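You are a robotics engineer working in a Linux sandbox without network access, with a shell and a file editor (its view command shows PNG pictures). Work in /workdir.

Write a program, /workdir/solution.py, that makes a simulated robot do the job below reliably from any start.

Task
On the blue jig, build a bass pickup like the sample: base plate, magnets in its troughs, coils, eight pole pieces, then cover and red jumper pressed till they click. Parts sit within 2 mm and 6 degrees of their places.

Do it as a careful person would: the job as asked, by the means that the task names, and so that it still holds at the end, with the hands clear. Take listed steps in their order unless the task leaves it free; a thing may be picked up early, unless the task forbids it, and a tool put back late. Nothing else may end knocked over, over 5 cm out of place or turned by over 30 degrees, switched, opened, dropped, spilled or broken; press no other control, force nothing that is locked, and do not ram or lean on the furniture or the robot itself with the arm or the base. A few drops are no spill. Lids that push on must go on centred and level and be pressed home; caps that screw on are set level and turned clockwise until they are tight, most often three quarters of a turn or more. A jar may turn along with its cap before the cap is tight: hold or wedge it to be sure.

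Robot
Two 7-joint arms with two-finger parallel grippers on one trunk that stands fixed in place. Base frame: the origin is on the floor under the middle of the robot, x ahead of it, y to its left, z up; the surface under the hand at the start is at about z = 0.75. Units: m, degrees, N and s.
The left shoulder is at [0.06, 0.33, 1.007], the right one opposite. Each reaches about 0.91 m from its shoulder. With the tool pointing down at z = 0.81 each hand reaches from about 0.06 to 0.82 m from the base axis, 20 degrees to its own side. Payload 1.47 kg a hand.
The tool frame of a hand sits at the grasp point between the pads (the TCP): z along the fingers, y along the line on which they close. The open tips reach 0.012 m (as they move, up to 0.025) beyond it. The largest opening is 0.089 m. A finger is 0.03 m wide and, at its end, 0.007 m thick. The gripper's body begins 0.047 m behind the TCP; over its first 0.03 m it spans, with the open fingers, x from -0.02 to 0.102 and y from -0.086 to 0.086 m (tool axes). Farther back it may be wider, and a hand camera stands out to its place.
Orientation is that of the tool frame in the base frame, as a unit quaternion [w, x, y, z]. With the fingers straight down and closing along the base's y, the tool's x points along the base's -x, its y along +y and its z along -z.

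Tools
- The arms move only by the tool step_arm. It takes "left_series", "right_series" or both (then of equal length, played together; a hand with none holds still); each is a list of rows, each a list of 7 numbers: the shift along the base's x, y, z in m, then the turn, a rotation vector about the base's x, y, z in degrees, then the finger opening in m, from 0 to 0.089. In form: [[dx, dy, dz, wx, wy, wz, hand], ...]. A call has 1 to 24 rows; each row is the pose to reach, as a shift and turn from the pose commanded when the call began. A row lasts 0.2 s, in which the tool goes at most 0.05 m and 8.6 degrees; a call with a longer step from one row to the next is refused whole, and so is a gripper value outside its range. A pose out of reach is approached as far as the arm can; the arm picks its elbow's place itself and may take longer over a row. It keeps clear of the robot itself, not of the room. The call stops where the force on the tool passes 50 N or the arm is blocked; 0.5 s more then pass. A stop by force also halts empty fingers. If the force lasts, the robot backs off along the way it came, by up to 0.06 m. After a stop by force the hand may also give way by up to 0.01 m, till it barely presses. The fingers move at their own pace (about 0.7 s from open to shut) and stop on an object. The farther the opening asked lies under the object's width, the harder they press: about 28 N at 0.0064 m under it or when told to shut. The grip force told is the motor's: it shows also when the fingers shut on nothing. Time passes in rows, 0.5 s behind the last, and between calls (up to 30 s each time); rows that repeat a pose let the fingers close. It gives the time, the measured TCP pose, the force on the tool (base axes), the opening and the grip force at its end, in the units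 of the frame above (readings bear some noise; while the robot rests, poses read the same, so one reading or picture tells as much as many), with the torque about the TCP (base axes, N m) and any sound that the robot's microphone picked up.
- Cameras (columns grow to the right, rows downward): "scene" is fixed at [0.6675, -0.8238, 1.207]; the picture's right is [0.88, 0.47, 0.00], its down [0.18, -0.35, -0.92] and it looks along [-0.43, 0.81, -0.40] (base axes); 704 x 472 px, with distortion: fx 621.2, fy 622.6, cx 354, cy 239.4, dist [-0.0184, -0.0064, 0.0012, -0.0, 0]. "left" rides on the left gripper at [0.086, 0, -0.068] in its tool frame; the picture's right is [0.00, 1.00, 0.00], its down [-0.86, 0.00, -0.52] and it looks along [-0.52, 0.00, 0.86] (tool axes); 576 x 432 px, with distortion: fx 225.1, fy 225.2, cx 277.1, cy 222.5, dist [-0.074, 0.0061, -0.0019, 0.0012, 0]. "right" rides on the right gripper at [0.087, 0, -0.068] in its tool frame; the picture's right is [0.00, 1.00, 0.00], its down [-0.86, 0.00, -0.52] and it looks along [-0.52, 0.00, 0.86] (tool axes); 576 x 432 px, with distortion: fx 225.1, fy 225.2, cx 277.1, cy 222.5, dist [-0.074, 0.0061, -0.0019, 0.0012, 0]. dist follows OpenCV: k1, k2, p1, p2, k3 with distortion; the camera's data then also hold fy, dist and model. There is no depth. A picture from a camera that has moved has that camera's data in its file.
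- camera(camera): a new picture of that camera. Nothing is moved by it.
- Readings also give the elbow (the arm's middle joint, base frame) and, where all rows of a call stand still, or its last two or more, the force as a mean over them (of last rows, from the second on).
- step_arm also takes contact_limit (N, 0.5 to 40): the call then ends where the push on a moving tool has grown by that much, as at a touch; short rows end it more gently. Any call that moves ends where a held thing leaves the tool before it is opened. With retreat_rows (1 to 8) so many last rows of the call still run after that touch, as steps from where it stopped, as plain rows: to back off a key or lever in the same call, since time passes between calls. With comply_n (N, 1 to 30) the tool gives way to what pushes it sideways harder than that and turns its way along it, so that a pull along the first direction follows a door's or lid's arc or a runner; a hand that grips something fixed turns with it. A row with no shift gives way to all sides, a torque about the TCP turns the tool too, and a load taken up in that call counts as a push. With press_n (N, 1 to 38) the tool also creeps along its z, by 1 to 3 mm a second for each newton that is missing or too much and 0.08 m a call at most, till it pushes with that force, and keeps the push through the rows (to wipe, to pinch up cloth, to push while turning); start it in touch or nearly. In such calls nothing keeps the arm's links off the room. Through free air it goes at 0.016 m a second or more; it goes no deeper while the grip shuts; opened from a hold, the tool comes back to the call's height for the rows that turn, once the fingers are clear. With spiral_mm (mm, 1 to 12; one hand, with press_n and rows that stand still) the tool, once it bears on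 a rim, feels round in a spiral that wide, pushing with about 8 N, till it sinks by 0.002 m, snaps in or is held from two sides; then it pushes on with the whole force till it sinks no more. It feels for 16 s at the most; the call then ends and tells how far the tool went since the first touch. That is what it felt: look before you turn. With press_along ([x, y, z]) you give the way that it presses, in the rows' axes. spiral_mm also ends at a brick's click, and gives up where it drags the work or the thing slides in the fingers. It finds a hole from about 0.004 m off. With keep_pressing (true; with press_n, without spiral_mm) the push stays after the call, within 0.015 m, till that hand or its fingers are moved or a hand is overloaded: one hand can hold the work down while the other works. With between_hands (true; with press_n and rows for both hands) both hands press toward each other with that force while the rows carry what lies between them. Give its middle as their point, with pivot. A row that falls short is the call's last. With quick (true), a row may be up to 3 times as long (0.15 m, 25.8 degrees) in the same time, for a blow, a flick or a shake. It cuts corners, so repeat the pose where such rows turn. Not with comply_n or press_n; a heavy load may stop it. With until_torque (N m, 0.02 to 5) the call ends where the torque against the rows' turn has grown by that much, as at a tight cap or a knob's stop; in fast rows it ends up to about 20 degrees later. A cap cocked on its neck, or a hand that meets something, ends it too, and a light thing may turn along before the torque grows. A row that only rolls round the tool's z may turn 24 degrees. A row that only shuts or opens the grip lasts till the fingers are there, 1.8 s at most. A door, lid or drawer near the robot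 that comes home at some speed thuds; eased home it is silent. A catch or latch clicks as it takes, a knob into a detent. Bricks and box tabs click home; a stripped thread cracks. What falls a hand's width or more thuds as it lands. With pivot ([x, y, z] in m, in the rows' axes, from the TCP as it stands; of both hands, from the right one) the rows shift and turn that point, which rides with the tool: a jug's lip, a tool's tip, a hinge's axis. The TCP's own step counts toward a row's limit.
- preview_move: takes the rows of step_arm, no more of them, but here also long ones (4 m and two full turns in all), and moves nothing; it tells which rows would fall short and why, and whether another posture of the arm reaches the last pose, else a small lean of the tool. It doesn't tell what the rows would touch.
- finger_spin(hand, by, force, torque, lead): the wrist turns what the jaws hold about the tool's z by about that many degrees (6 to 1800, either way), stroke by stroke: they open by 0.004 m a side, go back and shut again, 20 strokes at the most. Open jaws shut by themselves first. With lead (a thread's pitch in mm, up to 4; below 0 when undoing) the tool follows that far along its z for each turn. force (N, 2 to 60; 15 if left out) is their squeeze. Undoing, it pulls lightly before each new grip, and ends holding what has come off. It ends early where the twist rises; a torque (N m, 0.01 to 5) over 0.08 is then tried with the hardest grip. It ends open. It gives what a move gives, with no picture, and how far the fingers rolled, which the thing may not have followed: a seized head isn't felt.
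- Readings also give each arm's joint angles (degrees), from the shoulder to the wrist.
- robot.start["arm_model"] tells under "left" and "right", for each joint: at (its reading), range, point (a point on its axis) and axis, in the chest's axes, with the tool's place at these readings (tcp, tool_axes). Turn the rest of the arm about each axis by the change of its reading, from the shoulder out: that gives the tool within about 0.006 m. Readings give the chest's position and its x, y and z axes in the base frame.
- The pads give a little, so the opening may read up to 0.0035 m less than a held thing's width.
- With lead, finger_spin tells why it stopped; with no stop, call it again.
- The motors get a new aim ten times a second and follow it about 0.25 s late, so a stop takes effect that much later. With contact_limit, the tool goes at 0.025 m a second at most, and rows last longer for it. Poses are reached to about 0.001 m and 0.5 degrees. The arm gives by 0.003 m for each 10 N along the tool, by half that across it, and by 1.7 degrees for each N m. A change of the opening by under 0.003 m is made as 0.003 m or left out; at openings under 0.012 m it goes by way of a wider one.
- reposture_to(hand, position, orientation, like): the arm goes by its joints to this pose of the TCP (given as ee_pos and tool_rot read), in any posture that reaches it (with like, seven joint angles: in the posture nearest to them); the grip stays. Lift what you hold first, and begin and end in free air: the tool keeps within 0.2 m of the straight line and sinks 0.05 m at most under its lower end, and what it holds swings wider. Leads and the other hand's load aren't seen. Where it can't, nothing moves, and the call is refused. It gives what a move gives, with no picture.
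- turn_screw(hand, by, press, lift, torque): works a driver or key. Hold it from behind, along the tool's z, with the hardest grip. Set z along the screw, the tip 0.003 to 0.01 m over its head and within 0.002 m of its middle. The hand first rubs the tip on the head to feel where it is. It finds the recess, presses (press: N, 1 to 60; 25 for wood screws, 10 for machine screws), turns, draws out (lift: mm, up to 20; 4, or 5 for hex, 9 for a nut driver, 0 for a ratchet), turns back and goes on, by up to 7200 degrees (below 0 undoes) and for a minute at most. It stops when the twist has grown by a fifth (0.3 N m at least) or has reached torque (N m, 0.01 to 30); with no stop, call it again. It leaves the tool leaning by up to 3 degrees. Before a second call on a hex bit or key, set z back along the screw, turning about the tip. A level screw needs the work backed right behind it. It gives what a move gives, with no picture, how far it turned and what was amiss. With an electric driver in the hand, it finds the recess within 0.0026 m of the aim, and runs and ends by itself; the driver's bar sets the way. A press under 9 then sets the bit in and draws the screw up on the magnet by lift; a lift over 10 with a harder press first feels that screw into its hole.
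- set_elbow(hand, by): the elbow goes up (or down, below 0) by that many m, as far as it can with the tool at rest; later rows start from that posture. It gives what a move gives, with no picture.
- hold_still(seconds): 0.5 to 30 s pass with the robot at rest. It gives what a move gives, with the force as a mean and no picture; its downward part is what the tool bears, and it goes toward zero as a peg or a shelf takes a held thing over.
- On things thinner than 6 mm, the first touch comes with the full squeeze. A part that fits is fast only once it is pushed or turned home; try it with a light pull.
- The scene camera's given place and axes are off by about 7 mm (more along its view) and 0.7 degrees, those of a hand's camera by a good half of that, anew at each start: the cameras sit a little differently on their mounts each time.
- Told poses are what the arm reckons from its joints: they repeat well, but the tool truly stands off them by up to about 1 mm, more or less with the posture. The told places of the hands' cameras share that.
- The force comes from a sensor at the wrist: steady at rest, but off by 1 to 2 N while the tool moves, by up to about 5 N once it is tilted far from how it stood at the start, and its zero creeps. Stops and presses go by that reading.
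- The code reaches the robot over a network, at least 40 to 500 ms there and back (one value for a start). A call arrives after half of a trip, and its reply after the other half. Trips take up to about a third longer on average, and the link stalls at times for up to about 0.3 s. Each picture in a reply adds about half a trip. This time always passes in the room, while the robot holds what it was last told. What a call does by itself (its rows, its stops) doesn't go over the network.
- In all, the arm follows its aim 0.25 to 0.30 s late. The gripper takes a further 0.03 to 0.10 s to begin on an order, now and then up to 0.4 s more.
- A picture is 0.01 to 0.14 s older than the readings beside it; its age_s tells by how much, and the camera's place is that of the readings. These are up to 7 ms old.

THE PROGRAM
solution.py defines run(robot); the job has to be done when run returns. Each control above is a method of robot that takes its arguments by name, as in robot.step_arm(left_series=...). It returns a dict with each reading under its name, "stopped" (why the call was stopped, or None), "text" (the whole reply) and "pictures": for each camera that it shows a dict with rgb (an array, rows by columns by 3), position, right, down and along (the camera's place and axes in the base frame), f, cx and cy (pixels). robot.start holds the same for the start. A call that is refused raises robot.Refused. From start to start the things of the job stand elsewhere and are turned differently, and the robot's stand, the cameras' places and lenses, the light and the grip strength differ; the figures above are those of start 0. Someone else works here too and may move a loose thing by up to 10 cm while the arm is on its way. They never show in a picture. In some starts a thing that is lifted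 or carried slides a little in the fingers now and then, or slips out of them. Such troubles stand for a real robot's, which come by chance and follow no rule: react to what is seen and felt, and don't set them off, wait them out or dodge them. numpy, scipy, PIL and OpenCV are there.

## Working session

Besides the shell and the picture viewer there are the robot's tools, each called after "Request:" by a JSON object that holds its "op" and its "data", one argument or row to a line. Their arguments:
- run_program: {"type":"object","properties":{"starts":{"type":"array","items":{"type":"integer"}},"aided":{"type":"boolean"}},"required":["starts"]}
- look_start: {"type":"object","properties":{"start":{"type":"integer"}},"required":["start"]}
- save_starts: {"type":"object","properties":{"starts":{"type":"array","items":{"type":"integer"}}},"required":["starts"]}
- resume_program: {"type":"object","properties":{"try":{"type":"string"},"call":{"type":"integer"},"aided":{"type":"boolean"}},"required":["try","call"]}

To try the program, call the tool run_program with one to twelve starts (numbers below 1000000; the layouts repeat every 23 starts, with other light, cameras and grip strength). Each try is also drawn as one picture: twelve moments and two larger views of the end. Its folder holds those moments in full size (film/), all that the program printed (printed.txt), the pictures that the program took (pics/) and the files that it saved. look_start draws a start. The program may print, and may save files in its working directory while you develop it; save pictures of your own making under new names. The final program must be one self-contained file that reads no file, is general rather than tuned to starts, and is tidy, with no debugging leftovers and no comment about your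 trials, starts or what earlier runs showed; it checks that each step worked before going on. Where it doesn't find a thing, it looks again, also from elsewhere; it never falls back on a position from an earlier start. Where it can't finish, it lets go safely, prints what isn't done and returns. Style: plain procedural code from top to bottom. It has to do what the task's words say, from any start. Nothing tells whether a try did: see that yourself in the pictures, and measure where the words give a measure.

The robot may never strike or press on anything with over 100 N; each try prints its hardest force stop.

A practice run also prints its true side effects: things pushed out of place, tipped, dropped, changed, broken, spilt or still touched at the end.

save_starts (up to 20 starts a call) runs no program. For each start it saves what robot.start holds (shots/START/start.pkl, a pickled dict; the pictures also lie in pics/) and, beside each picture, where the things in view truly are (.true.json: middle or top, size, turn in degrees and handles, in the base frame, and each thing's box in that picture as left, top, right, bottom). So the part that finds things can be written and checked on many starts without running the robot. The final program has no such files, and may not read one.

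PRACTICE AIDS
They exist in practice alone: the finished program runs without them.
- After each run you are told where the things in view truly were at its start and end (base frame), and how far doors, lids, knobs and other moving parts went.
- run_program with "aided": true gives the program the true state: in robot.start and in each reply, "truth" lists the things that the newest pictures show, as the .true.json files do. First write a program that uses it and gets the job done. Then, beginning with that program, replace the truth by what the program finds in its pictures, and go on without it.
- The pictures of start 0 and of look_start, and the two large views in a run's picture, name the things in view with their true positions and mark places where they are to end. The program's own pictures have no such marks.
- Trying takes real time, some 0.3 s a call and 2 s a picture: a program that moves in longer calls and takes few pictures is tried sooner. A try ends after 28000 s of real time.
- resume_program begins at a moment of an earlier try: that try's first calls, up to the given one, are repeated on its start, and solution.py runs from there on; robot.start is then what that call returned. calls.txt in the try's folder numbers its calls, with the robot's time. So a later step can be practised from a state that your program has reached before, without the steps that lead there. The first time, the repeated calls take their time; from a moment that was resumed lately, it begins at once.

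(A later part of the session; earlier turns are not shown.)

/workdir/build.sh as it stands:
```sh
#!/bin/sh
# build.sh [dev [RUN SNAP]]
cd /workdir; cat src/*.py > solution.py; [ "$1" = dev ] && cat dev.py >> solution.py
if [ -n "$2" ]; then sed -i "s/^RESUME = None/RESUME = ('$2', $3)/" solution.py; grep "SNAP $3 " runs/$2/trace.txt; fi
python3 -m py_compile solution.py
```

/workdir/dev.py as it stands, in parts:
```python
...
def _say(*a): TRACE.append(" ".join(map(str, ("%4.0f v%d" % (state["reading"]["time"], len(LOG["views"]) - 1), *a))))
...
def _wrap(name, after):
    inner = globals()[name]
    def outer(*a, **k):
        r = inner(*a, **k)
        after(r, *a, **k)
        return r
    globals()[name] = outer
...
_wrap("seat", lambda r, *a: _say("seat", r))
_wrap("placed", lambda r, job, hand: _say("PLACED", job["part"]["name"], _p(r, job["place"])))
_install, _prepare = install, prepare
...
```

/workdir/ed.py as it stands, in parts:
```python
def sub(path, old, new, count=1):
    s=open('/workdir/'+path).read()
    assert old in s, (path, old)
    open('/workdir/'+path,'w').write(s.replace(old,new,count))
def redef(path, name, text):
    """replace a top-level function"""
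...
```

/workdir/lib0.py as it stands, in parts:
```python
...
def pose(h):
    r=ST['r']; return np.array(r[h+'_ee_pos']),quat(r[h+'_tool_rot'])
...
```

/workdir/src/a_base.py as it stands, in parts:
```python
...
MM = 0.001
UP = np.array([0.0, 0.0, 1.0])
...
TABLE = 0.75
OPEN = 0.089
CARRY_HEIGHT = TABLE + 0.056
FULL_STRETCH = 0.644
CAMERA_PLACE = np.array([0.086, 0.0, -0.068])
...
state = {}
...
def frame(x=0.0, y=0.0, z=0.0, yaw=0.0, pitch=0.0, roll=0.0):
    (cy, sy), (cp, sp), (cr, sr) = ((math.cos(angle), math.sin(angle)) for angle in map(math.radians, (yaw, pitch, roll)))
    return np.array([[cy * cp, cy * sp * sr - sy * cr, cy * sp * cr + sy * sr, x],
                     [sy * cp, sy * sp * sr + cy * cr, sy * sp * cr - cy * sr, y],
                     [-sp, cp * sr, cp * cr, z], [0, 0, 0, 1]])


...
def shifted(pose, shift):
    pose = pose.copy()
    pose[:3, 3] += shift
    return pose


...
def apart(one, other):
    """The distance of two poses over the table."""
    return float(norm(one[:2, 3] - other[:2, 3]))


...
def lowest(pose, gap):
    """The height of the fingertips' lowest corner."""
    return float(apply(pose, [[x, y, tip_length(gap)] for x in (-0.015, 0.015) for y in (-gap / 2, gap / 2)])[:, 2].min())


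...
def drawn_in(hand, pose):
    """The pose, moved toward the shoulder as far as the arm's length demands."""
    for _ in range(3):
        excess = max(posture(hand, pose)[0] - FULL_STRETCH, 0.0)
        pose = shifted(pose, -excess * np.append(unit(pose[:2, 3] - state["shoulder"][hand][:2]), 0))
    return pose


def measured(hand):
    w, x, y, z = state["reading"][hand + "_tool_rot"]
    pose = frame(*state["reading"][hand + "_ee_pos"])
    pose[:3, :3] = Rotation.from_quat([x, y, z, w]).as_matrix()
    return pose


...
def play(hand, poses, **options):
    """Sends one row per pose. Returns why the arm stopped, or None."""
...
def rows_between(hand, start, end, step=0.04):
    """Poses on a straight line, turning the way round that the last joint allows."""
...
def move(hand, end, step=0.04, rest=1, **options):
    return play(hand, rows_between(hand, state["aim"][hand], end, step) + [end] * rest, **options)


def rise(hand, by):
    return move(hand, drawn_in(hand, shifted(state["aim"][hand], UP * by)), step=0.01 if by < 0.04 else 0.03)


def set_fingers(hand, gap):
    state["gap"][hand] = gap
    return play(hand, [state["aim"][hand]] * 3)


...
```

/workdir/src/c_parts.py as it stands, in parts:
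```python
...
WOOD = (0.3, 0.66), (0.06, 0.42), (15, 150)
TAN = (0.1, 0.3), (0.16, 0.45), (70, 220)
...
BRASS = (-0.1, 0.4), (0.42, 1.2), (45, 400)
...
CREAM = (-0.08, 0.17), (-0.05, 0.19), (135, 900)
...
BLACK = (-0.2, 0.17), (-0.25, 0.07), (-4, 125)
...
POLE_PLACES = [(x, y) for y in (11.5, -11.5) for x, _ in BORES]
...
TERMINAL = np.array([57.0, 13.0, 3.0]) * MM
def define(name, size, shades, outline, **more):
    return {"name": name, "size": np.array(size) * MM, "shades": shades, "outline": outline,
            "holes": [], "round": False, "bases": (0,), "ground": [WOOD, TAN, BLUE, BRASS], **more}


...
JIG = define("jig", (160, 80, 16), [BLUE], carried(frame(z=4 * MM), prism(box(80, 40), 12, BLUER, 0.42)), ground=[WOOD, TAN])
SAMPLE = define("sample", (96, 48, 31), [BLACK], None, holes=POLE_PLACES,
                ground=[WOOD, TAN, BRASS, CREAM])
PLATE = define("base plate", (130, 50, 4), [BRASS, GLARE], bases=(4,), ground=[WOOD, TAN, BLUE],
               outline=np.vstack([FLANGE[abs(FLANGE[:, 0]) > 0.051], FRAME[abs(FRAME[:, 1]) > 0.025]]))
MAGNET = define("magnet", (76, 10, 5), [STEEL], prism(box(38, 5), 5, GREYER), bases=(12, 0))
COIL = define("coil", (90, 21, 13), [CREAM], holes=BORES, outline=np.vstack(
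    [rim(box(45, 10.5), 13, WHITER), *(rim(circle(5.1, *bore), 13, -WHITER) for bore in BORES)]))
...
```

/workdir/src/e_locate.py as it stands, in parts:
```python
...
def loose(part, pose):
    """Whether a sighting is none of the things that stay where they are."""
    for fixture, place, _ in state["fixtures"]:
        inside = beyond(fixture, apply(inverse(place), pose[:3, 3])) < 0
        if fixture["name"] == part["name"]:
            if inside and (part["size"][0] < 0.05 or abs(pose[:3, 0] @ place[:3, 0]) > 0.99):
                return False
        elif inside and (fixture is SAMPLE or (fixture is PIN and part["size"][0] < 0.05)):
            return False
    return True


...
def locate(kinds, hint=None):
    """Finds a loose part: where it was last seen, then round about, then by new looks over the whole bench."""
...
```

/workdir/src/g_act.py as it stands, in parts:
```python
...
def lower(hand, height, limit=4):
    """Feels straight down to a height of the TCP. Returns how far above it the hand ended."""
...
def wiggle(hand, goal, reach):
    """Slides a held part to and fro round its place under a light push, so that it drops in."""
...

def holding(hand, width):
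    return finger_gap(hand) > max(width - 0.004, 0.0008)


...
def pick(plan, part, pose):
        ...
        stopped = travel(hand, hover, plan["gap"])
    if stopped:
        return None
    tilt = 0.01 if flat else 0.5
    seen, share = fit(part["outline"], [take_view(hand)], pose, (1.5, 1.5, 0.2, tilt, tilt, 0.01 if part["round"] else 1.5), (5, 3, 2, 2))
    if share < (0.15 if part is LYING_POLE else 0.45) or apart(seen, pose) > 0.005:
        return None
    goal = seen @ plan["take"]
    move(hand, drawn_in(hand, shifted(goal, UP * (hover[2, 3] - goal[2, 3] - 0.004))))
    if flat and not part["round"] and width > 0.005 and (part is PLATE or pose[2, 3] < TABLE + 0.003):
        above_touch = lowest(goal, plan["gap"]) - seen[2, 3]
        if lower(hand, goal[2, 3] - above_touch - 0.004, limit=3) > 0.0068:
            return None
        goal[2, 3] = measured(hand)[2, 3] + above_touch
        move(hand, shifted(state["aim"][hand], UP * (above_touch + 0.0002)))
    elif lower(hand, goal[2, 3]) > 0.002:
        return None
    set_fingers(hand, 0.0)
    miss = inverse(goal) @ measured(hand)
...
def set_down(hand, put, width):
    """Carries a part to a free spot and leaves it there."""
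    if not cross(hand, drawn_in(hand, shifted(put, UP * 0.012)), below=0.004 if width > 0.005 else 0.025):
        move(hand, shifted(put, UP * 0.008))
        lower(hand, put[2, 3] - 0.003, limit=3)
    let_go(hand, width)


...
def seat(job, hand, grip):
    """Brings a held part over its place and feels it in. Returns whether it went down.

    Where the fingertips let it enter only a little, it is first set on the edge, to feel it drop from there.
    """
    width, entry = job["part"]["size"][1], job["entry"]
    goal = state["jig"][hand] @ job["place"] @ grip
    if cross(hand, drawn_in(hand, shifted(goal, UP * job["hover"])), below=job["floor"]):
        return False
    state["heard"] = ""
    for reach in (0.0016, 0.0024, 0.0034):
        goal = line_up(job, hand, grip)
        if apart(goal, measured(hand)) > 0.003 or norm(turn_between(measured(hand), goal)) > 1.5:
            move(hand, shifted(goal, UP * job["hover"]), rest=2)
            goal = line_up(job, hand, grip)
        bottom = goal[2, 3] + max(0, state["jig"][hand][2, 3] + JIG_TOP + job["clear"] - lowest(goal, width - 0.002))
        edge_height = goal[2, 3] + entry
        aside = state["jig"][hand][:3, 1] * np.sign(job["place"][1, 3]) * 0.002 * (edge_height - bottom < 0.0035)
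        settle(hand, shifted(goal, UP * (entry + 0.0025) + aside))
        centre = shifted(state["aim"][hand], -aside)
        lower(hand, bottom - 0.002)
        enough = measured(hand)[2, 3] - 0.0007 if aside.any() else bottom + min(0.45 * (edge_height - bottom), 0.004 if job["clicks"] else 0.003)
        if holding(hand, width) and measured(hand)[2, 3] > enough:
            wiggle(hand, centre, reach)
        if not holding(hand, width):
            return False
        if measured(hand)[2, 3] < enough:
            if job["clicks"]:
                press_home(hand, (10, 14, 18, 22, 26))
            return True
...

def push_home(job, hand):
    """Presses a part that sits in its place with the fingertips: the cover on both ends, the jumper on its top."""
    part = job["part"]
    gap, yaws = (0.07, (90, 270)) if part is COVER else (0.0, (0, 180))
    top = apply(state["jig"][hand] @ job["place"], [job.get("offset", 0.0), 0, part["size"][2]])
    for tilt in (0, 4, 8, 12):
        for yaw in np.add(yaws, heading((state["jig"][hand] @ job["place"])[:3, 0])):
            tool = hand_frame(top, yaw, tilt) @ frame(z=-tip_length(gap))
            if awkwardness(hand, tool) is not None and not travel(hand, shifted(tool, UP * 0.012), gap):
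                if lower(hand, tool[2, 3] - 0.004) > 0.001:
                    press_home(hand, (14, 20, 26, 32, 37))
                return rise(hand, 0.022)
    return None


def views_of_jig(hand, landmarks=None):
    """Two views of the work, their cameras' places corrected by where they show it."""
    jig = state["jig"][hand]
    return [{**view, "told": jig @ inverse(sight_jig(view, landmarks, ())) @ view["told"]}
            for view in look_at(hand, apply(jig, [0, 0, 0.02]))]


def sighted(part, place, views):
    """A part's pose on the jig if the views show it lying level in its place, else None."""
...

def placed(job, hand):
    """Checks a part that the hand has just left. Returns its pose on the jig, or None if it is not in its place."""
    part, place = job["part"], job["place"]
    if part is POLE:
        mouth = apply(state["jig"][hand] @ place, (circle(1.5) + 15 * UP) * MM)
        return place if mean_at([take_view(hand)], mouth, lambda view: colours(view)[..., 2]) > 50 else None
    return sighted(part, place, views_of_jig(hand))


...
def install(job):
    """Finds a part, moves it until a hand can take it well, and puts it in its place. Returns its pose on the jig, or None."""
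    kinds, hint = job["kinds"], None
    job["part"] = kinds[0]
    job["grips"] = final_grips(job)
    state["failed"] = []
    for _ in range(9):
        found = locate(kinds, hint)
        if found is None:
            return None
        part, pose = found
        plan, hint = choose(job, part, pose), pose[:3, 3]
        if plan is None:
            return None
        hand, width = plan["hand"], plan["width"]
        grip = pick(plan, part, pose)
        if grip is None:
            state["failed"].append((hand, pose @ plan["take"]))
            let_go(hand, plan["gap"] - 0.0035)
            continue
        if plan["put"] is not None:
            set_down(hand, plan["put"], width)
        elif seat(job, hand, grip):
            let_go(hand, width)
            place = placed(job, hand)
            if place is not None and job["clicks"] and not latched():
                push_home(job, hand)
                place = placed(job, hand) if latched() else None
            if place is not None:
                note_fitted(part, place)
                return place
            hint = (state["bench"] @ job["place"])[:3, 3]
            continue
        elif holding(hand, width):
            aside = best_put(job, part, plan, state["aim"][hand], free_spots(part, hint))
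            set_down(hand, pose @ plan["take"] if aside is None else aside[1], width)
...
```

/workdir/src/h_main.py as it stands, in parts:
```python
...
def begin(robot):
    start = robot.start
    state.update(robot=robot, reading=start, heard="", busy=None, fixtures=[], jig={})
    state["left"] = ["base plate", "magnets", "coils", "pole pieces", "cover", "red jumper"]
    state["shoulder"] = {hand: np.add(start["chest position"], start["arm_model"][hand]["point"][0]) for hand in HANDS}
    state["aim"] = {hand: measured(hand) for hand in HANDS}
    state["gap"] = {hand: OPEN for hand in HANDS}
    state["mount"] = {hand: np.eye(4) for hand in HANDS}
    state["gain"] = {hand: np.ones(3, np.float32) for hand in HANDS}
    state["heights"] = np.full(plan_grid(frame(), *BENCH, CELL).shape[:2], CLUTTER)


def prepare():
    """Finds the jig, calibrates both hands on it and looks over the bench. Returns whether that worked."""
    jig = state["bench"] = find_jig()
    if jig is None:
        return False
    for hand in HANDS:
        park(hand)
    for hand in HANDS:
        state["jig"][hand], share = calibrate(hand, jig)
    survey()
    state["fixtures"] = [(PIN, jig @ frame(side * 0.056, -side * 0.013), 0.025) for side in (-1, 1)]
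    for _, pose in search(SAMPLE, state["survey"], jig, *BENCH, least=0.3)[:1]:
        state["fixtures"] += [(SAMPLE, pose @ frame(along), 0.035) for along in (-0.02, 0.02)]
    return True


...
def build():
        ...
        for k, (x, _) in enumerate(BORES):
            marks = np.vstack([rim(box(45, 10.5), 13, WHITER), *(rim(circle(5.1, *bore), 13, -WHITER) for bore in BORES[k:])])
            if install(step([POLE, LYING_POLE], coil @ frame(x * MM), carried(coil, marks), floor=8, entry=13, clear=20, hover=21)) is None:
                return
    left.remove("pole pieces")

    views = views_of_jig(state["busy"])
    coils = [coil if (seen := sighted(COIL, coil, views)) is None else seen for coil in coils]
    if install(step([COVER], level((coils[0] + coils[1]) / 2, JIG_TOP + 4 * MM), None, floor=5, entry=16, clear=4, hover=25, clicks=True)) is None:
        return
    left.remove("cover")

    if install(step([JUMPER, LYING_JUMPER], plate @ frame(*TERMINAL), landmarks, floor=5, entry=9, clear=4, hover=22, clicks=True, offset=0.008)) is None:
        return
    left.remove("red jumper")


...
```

View /workdir/v/a.png

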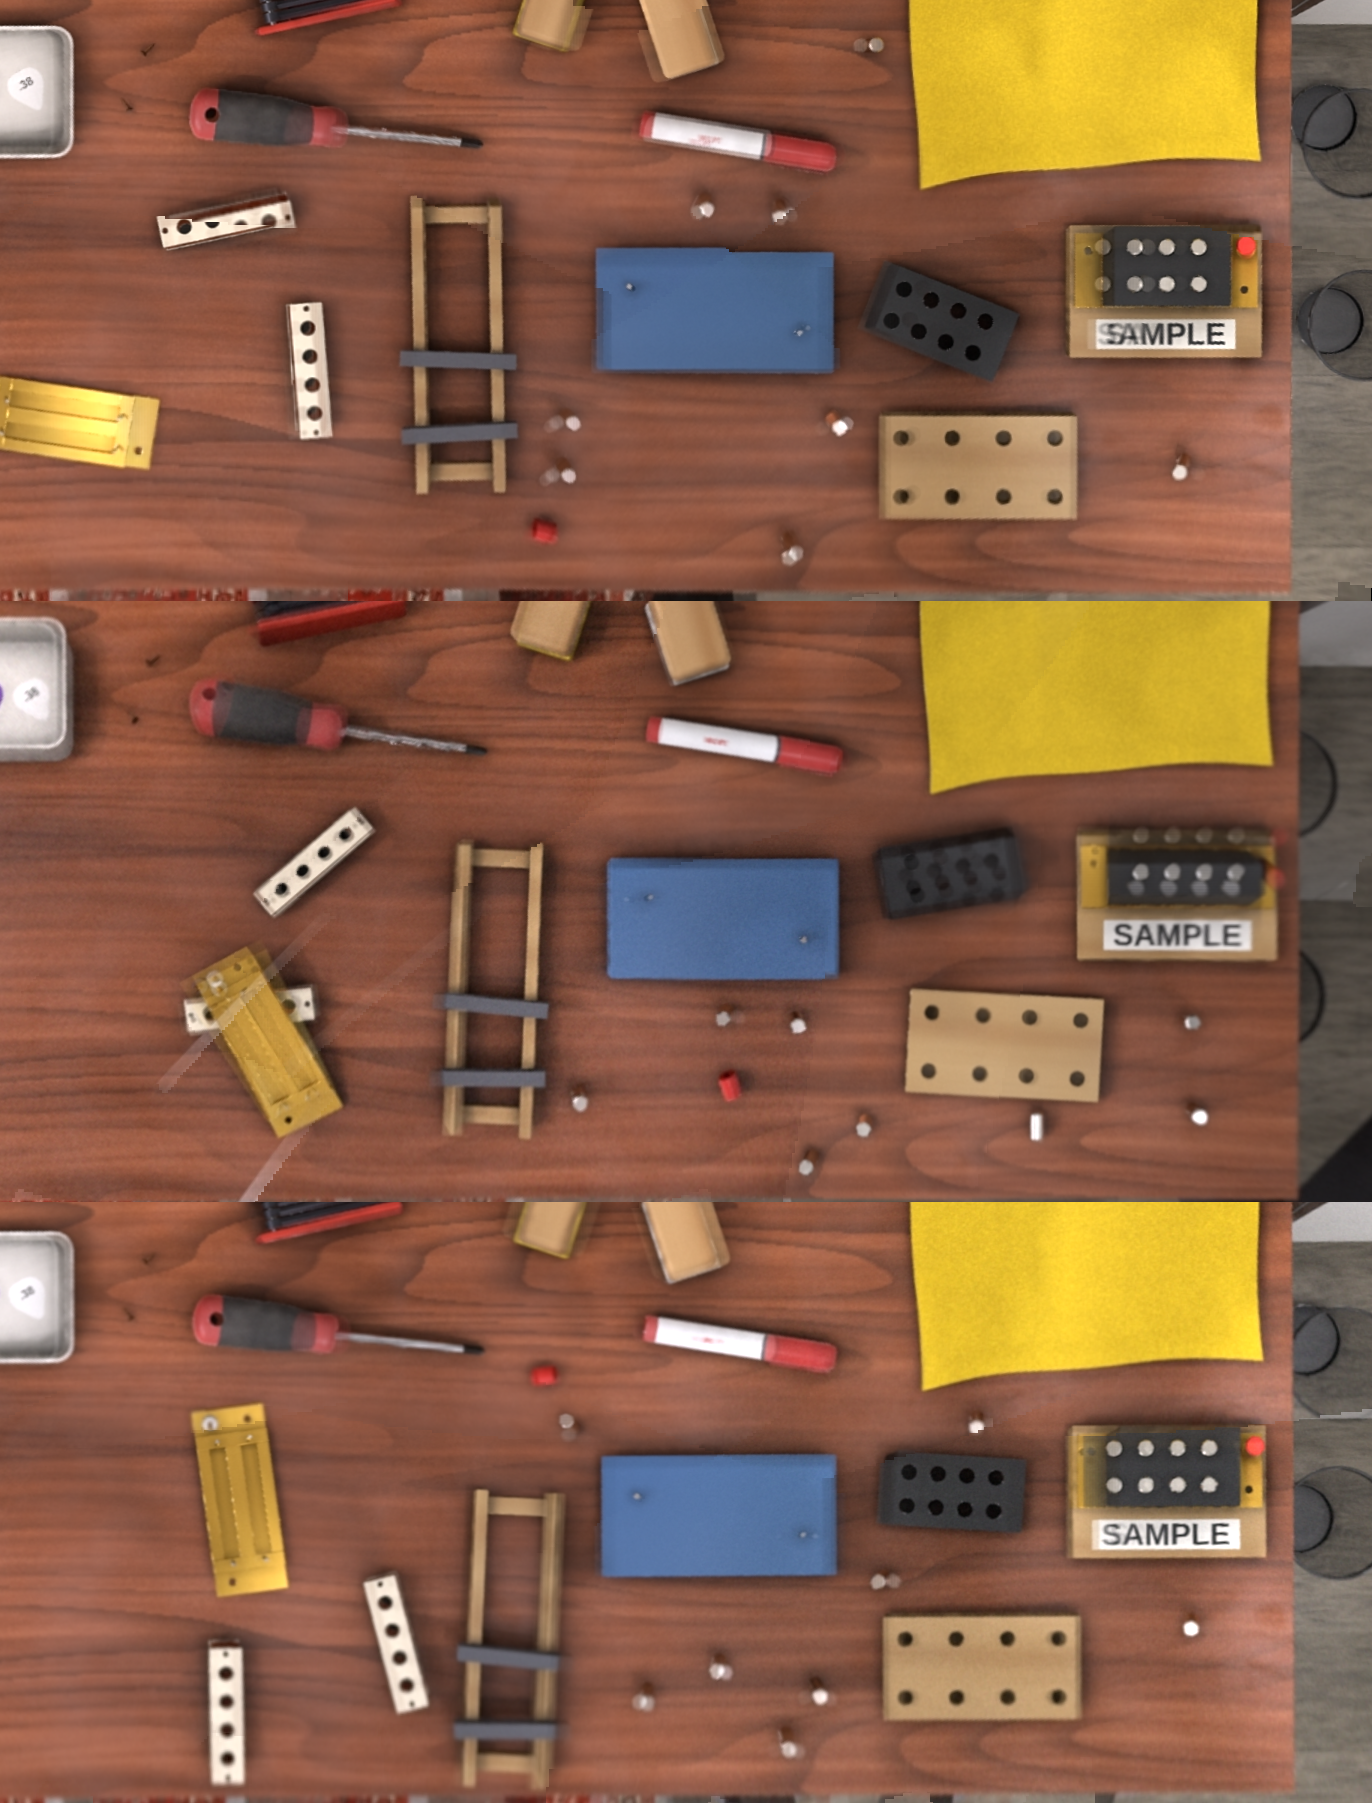

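```bash
cd /workdir && python3 - <<'E'
from ed import *
sub('src/a_base.py','CARRY_HEIGHT = TABLE + 0.056\n','FREE_HEIGHT = TABLE + 0.056\nLOAD_HEIGHT = TABLE + 0.045\n')
redef('src/a_base.py','raised','''
def raised(pose, height=FREE_HEIGHT):
    """The pose, lifted as far as it takes for the fingertips to pass over everything on the bench."""
    return shifted(pose, UP * max(height - lowest(pose, 0.02), 0))
''')
redef('src/a_base.py','cross','''
def cross(hand, end, gap=None, height=FREE_HEIGHT, step=0.036):
    """Up, across and down to a pose."""
    start = state["aim"][hand]
    over_start, over_end = (drawn_in(hand, raised(pose, height)) for pose in (start, end))
    ascent = rows_between(hand, start, over_start, 0.025) if over_start[2, 3] > start[2, 3] + MM else []
    across = [drawn_in(hand, raised(pose, height)) for pose in rows_between(hand, over_start, over_end, step)]
    descent = rows_between(hand, over_end, end, 0.025) if over_end[2, 3] > end[2, 3] + MM else []
    if gap is not None and abs(gap - state["gap"][hand]) > MM:
        if ascent:
            play(hand, ascent)
        ascent, state["gap"][hand] = [], gap
        across += [across[-1]] * max(0, 4 - len(across))
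    return play(hand, ascent + across + descent + [(across + descent)[-1]] * 2)


def carry(hand, end, below):
    """Takes a load, which hangs `below` the fingertips, to a pose: slowly and no higher than need be."""
    return cross(hand, drawn_in(hand, end), height=LOAD_HEIGHT + below, step=0.012)
''')
sub('src/c_parts.py','''PLATE = define("base plate"''','''STAND = define("sample's stand", (140, 94, 34), [], None)
PLATE = define("base plate"''')
sub('src/c_parts.py','''SAMPLE = define("sample", (96, 48, 31), [BLACK], None, holes=POLE_PLACES,
                ground=[WOOD, TAN, BRASS, CREAM])''','''SAMPLE = define("sample", (96, 48, 31), [BLACK], None, holes=POLE_PLACES, ground=[WOOD, TAN, BRASS, CREAM])''')
sub('src/e_locate.py','(fixture is SAMPLE or','(fixture is STAND or')
sub('src/e_locate.py','''    """Whether a sighting is none of the things that stay where they are."""
''','''    """Whether a sighting is none of the things that stay where they are, nor one that the hand has missed time and again."""
''')
sub('src/e_locate.py','''            return False
    return True


def spills''','''            return False
    return sum(apart(pose, other) < 0.008 for other in state["missed"]) < 3


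def spills''')
sub('src/h_main.py','''        state["fixtures"] += [(SAMPLE, pose @ frame(along), 0.035) for along in (-0.02, 0.02)]''',
'''        state["fixtures"].append((STAND, shifted(pose, -0.014 * jig[:3, 1]), 0.035))''')
sub('src/h_main.py','JIG_TOP + 4 * MM), None, floor=5','JIG_TOP + 4.6 * MM), None, floor=5')
sub('src/h_main.py','plate @ frame(*TERMINAL), landmarks, floor=5, entry=9, clear=4, hover=22','plate @ frame(*TERMINAL[:2], 5.5 * MM), landmarks, floor=5, entry=7.5, clear=4, hover=19.5')
sub('src/h_main.py','fixtures=[], jig={})','fixtures=[], missed=[], jig={})')

sub('src/g_act.py','''def holding(hand, width):''','''def feel_top(hand, part, pose, grip):
    """Touches a part's top with the shut fingertips, held as in a grip. Returns how far above its expected height it is."""
    touching = pose @ shifted(grip, UP * (part["size"][2] - lowest(grip, 0.0)))
    set_fingers(hand, 0.0)
    move(hand, shifted(touching, UP * 0.009))
    return lower(hand, touching[2, 3] - 0.004, limit=3) - 0.004


def holding(hand, width):''')
sub('src/g_act.py','''    move(hand, drawn_in(hand, shifted(goal, UP * (hover[2, 3] - goal[2, 3] - 0.004))))
    if flat and not part["round"] and width > 0.005 and (part is PLATE or pose[2, 3] < TABLE + 0.003):
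''','''    if plan["put"] is None and part in (MAGNET, COIL):
        excess = feel_top(hand, part, seen, plan["take"])
        if abs(excess) > 0.003:
            return None
        goal[2, 3] += excess
        rise(hand, 0.004)
        set_fingers(hand, plan["gap"])
    move(hand, drawn_in(hand, shifted(goal, UP * (min(hover[2, 3] - 0.004, state["aim"][hand][2, 3]) - goal[2, 3]))))
    if flat and part is PLATE and width > 0.005:
''')
sub('src/g_act.py','''    if not cross(hand, drawn_in(hand, shifted(put, UP * 0.012)), below=0.004 if width > 0.005 else 0.025):''','''    if not carry(hand, shifted(put, UP * 0.012), 0.004 if width > 0.005 else 0.025):''')
sub('src/g_act.py','''    if cross(hand, drawn_in(hand, shifted(goal, UP * job["hover"])), below=job["floor"]):''','''    if carry(hand, shifted(goal, UP * job["hover"]), job["floor"]):''')
sub('src/g_act.py','measured(hand)[2, 3] - 0.0007 if aside.any()','measured(hand)[2, 3] - 0.0009 if aside.any()')
sub('src/g_act.py','''def push_home(job, hand):''','''def bedded(job, hand, grip):
    """Feels whether a part lies right down in its place, and slides it in with the fingertips where it does not."""
    place = state["jig"][hand] @ job["place"]
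    for reach in (0.0016, 0.0026, 0.0036, None):
        down = feel_top(hand, job["part"], place, grip) < 0.0011
        if not down and reach:
            wiggle(hand, place @ grip, reach)
        rise(hand, 0.009)
        if down:
            return True
    return False


def push_home(job, hand):''')
sub('src/g_act.py','''def placed(job, hand):''','''def placed(job, hand, grip):''')
sub('src/g_act.py','''    return sighted(part, place, views_of_jig(hand))''','''    return sighted(part, place, views_of_jig(hand)) if job["clicks"] or bedded(job, hand, grip) else None''')
sub('src/g_act.py','place = placed(job, hand)\n','place = placed(job, hand, grip)\n')
sub('src/g_act.py','place = placed(job, hand) if','place = placed(job, hand, grip) if')
sub('src/g_act.py','''    state["failed"] = []
    for _ in range(9):
        found = locate(kinds, hint)
        if found is None:
''','''    state["failed"], state["missed"] = [], []
    for _ in range(14):
        found = locate(kinds, hint)
        if found is None and state["missed"]:
            hint, state["missed"] = state["missed"][-1][:3, 3], []
            continue
        if found is None:
''')
sub('src/g_act.py','''            state["failed"].append((hand, pose @ plan["take"]))
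''','''            state["failed"].append((hand, pose @ plan["take"]))
            state["missed"].append(pose)
''')
sub('src/g_act.py','part in (MAGNET, COIL)','(part is MAGNET or part is COIL)')
sub('dev.py','_wrap("placed", lambda r, job, hand:','_wrap("feel_top", lambda r, hand, part, *a: _say("  FEEL", part["name"], traceback.extract_stack()[-3].name, "%.2f" % (r * 1000)))\n_wrap("placed", lambda r, job, hand, grip:')
E
grep -n "CARRY_HEIGHT\|below=" src/*.py; sed -n '/^def pick/,/^def set_down/p' src/g_act.py; ./build.sh dev
```

```text
def pick(plan, part, pose):
    """Takes a part after a last look at it. Returns the tool's pose on the part, or None if the hand does not have it."""
    hand, width, flat = plan["hand"], plan["width"], slant(pose) < 1
    hover = drawn_in(hand, shifted(pose @ plan["take"], UP * (part["size"][2] + (0.022 if part is PLATE else 0.009))))
    stopped = travel(hand, hover, plan["gap"])
    if twisted(hand):
        stopped = travel(hand, hover, plan["gap"])
    if stopped:
        return None
    tilt = 0.01 if flat else 0.5
    seen, share = fit(part["outline"], [take_view(hand)], pose, (1.5, 1.5, 0.2, tilt, tilt, 0.01 if part["round"] else 1.5), (5, 3, 2, 2))
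    if share < (0.15 if part is LYING_POLE else 0.45) or apart(seen, pose) > 0.005:
        return None
    goal = seen @ plan["take"]
    if plan["put"] is None and (part is MAGNET or part is COIL):
        excess = feel_top(hand, part, seen, plan["take"])
        if abs(excess) > 0.003:
            return None
        goal[2, 3] += excess
        rise(hand, 0.004)
        set_fingers(hand, plan["gap"])
    move(hand, drawn_in(hand, shifted(goal, UP * (min(hover[2, 3] - 0.004, state["aim"][hand][2, 3]) - goal[2, 3]))))
    if flat and part is PLATE and width > 0.005:
        above_touch = lowest(goal, plan["gap"]) - seen[2, 3]
        if lower(hand, goal[2, 3] - above_touch - 0.004, limit=3) > 0.0068:
            return None
        goal[2, 3] = measured(hand)[2, 3] + above_touch
        move(hand, shifted(state["aim"][hand], UP * (above_touch + 0.0002)))
    elif lower(hand, goal[2, 3]) > 0.002:
        return None
    set_fingers(hand, 0.0)
    miss = inverse(goal) @ measured(hand)
    if not holding(hand, width) or (plan["put"] is None and finger_gap(hand) > width + 0.003):
        return None
    if rise(hand, 0.012) or not holding(hand, width):
        return None
    return plan["grip"] @ frame(miss[0, 3], 0, miss[2, 3], pitch=turn_between(np.eye(4), miss)[1])


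def set_down(hand, put, width):
```

```bash
cd /workdir && sed -i 's/PLATE = define("base plate", (130, 50, 4),/PLATE = define("base plate", (130, 50, 4.6),/' src/c_parts.py && ./build.sh dev
```

```text
(no output)
```

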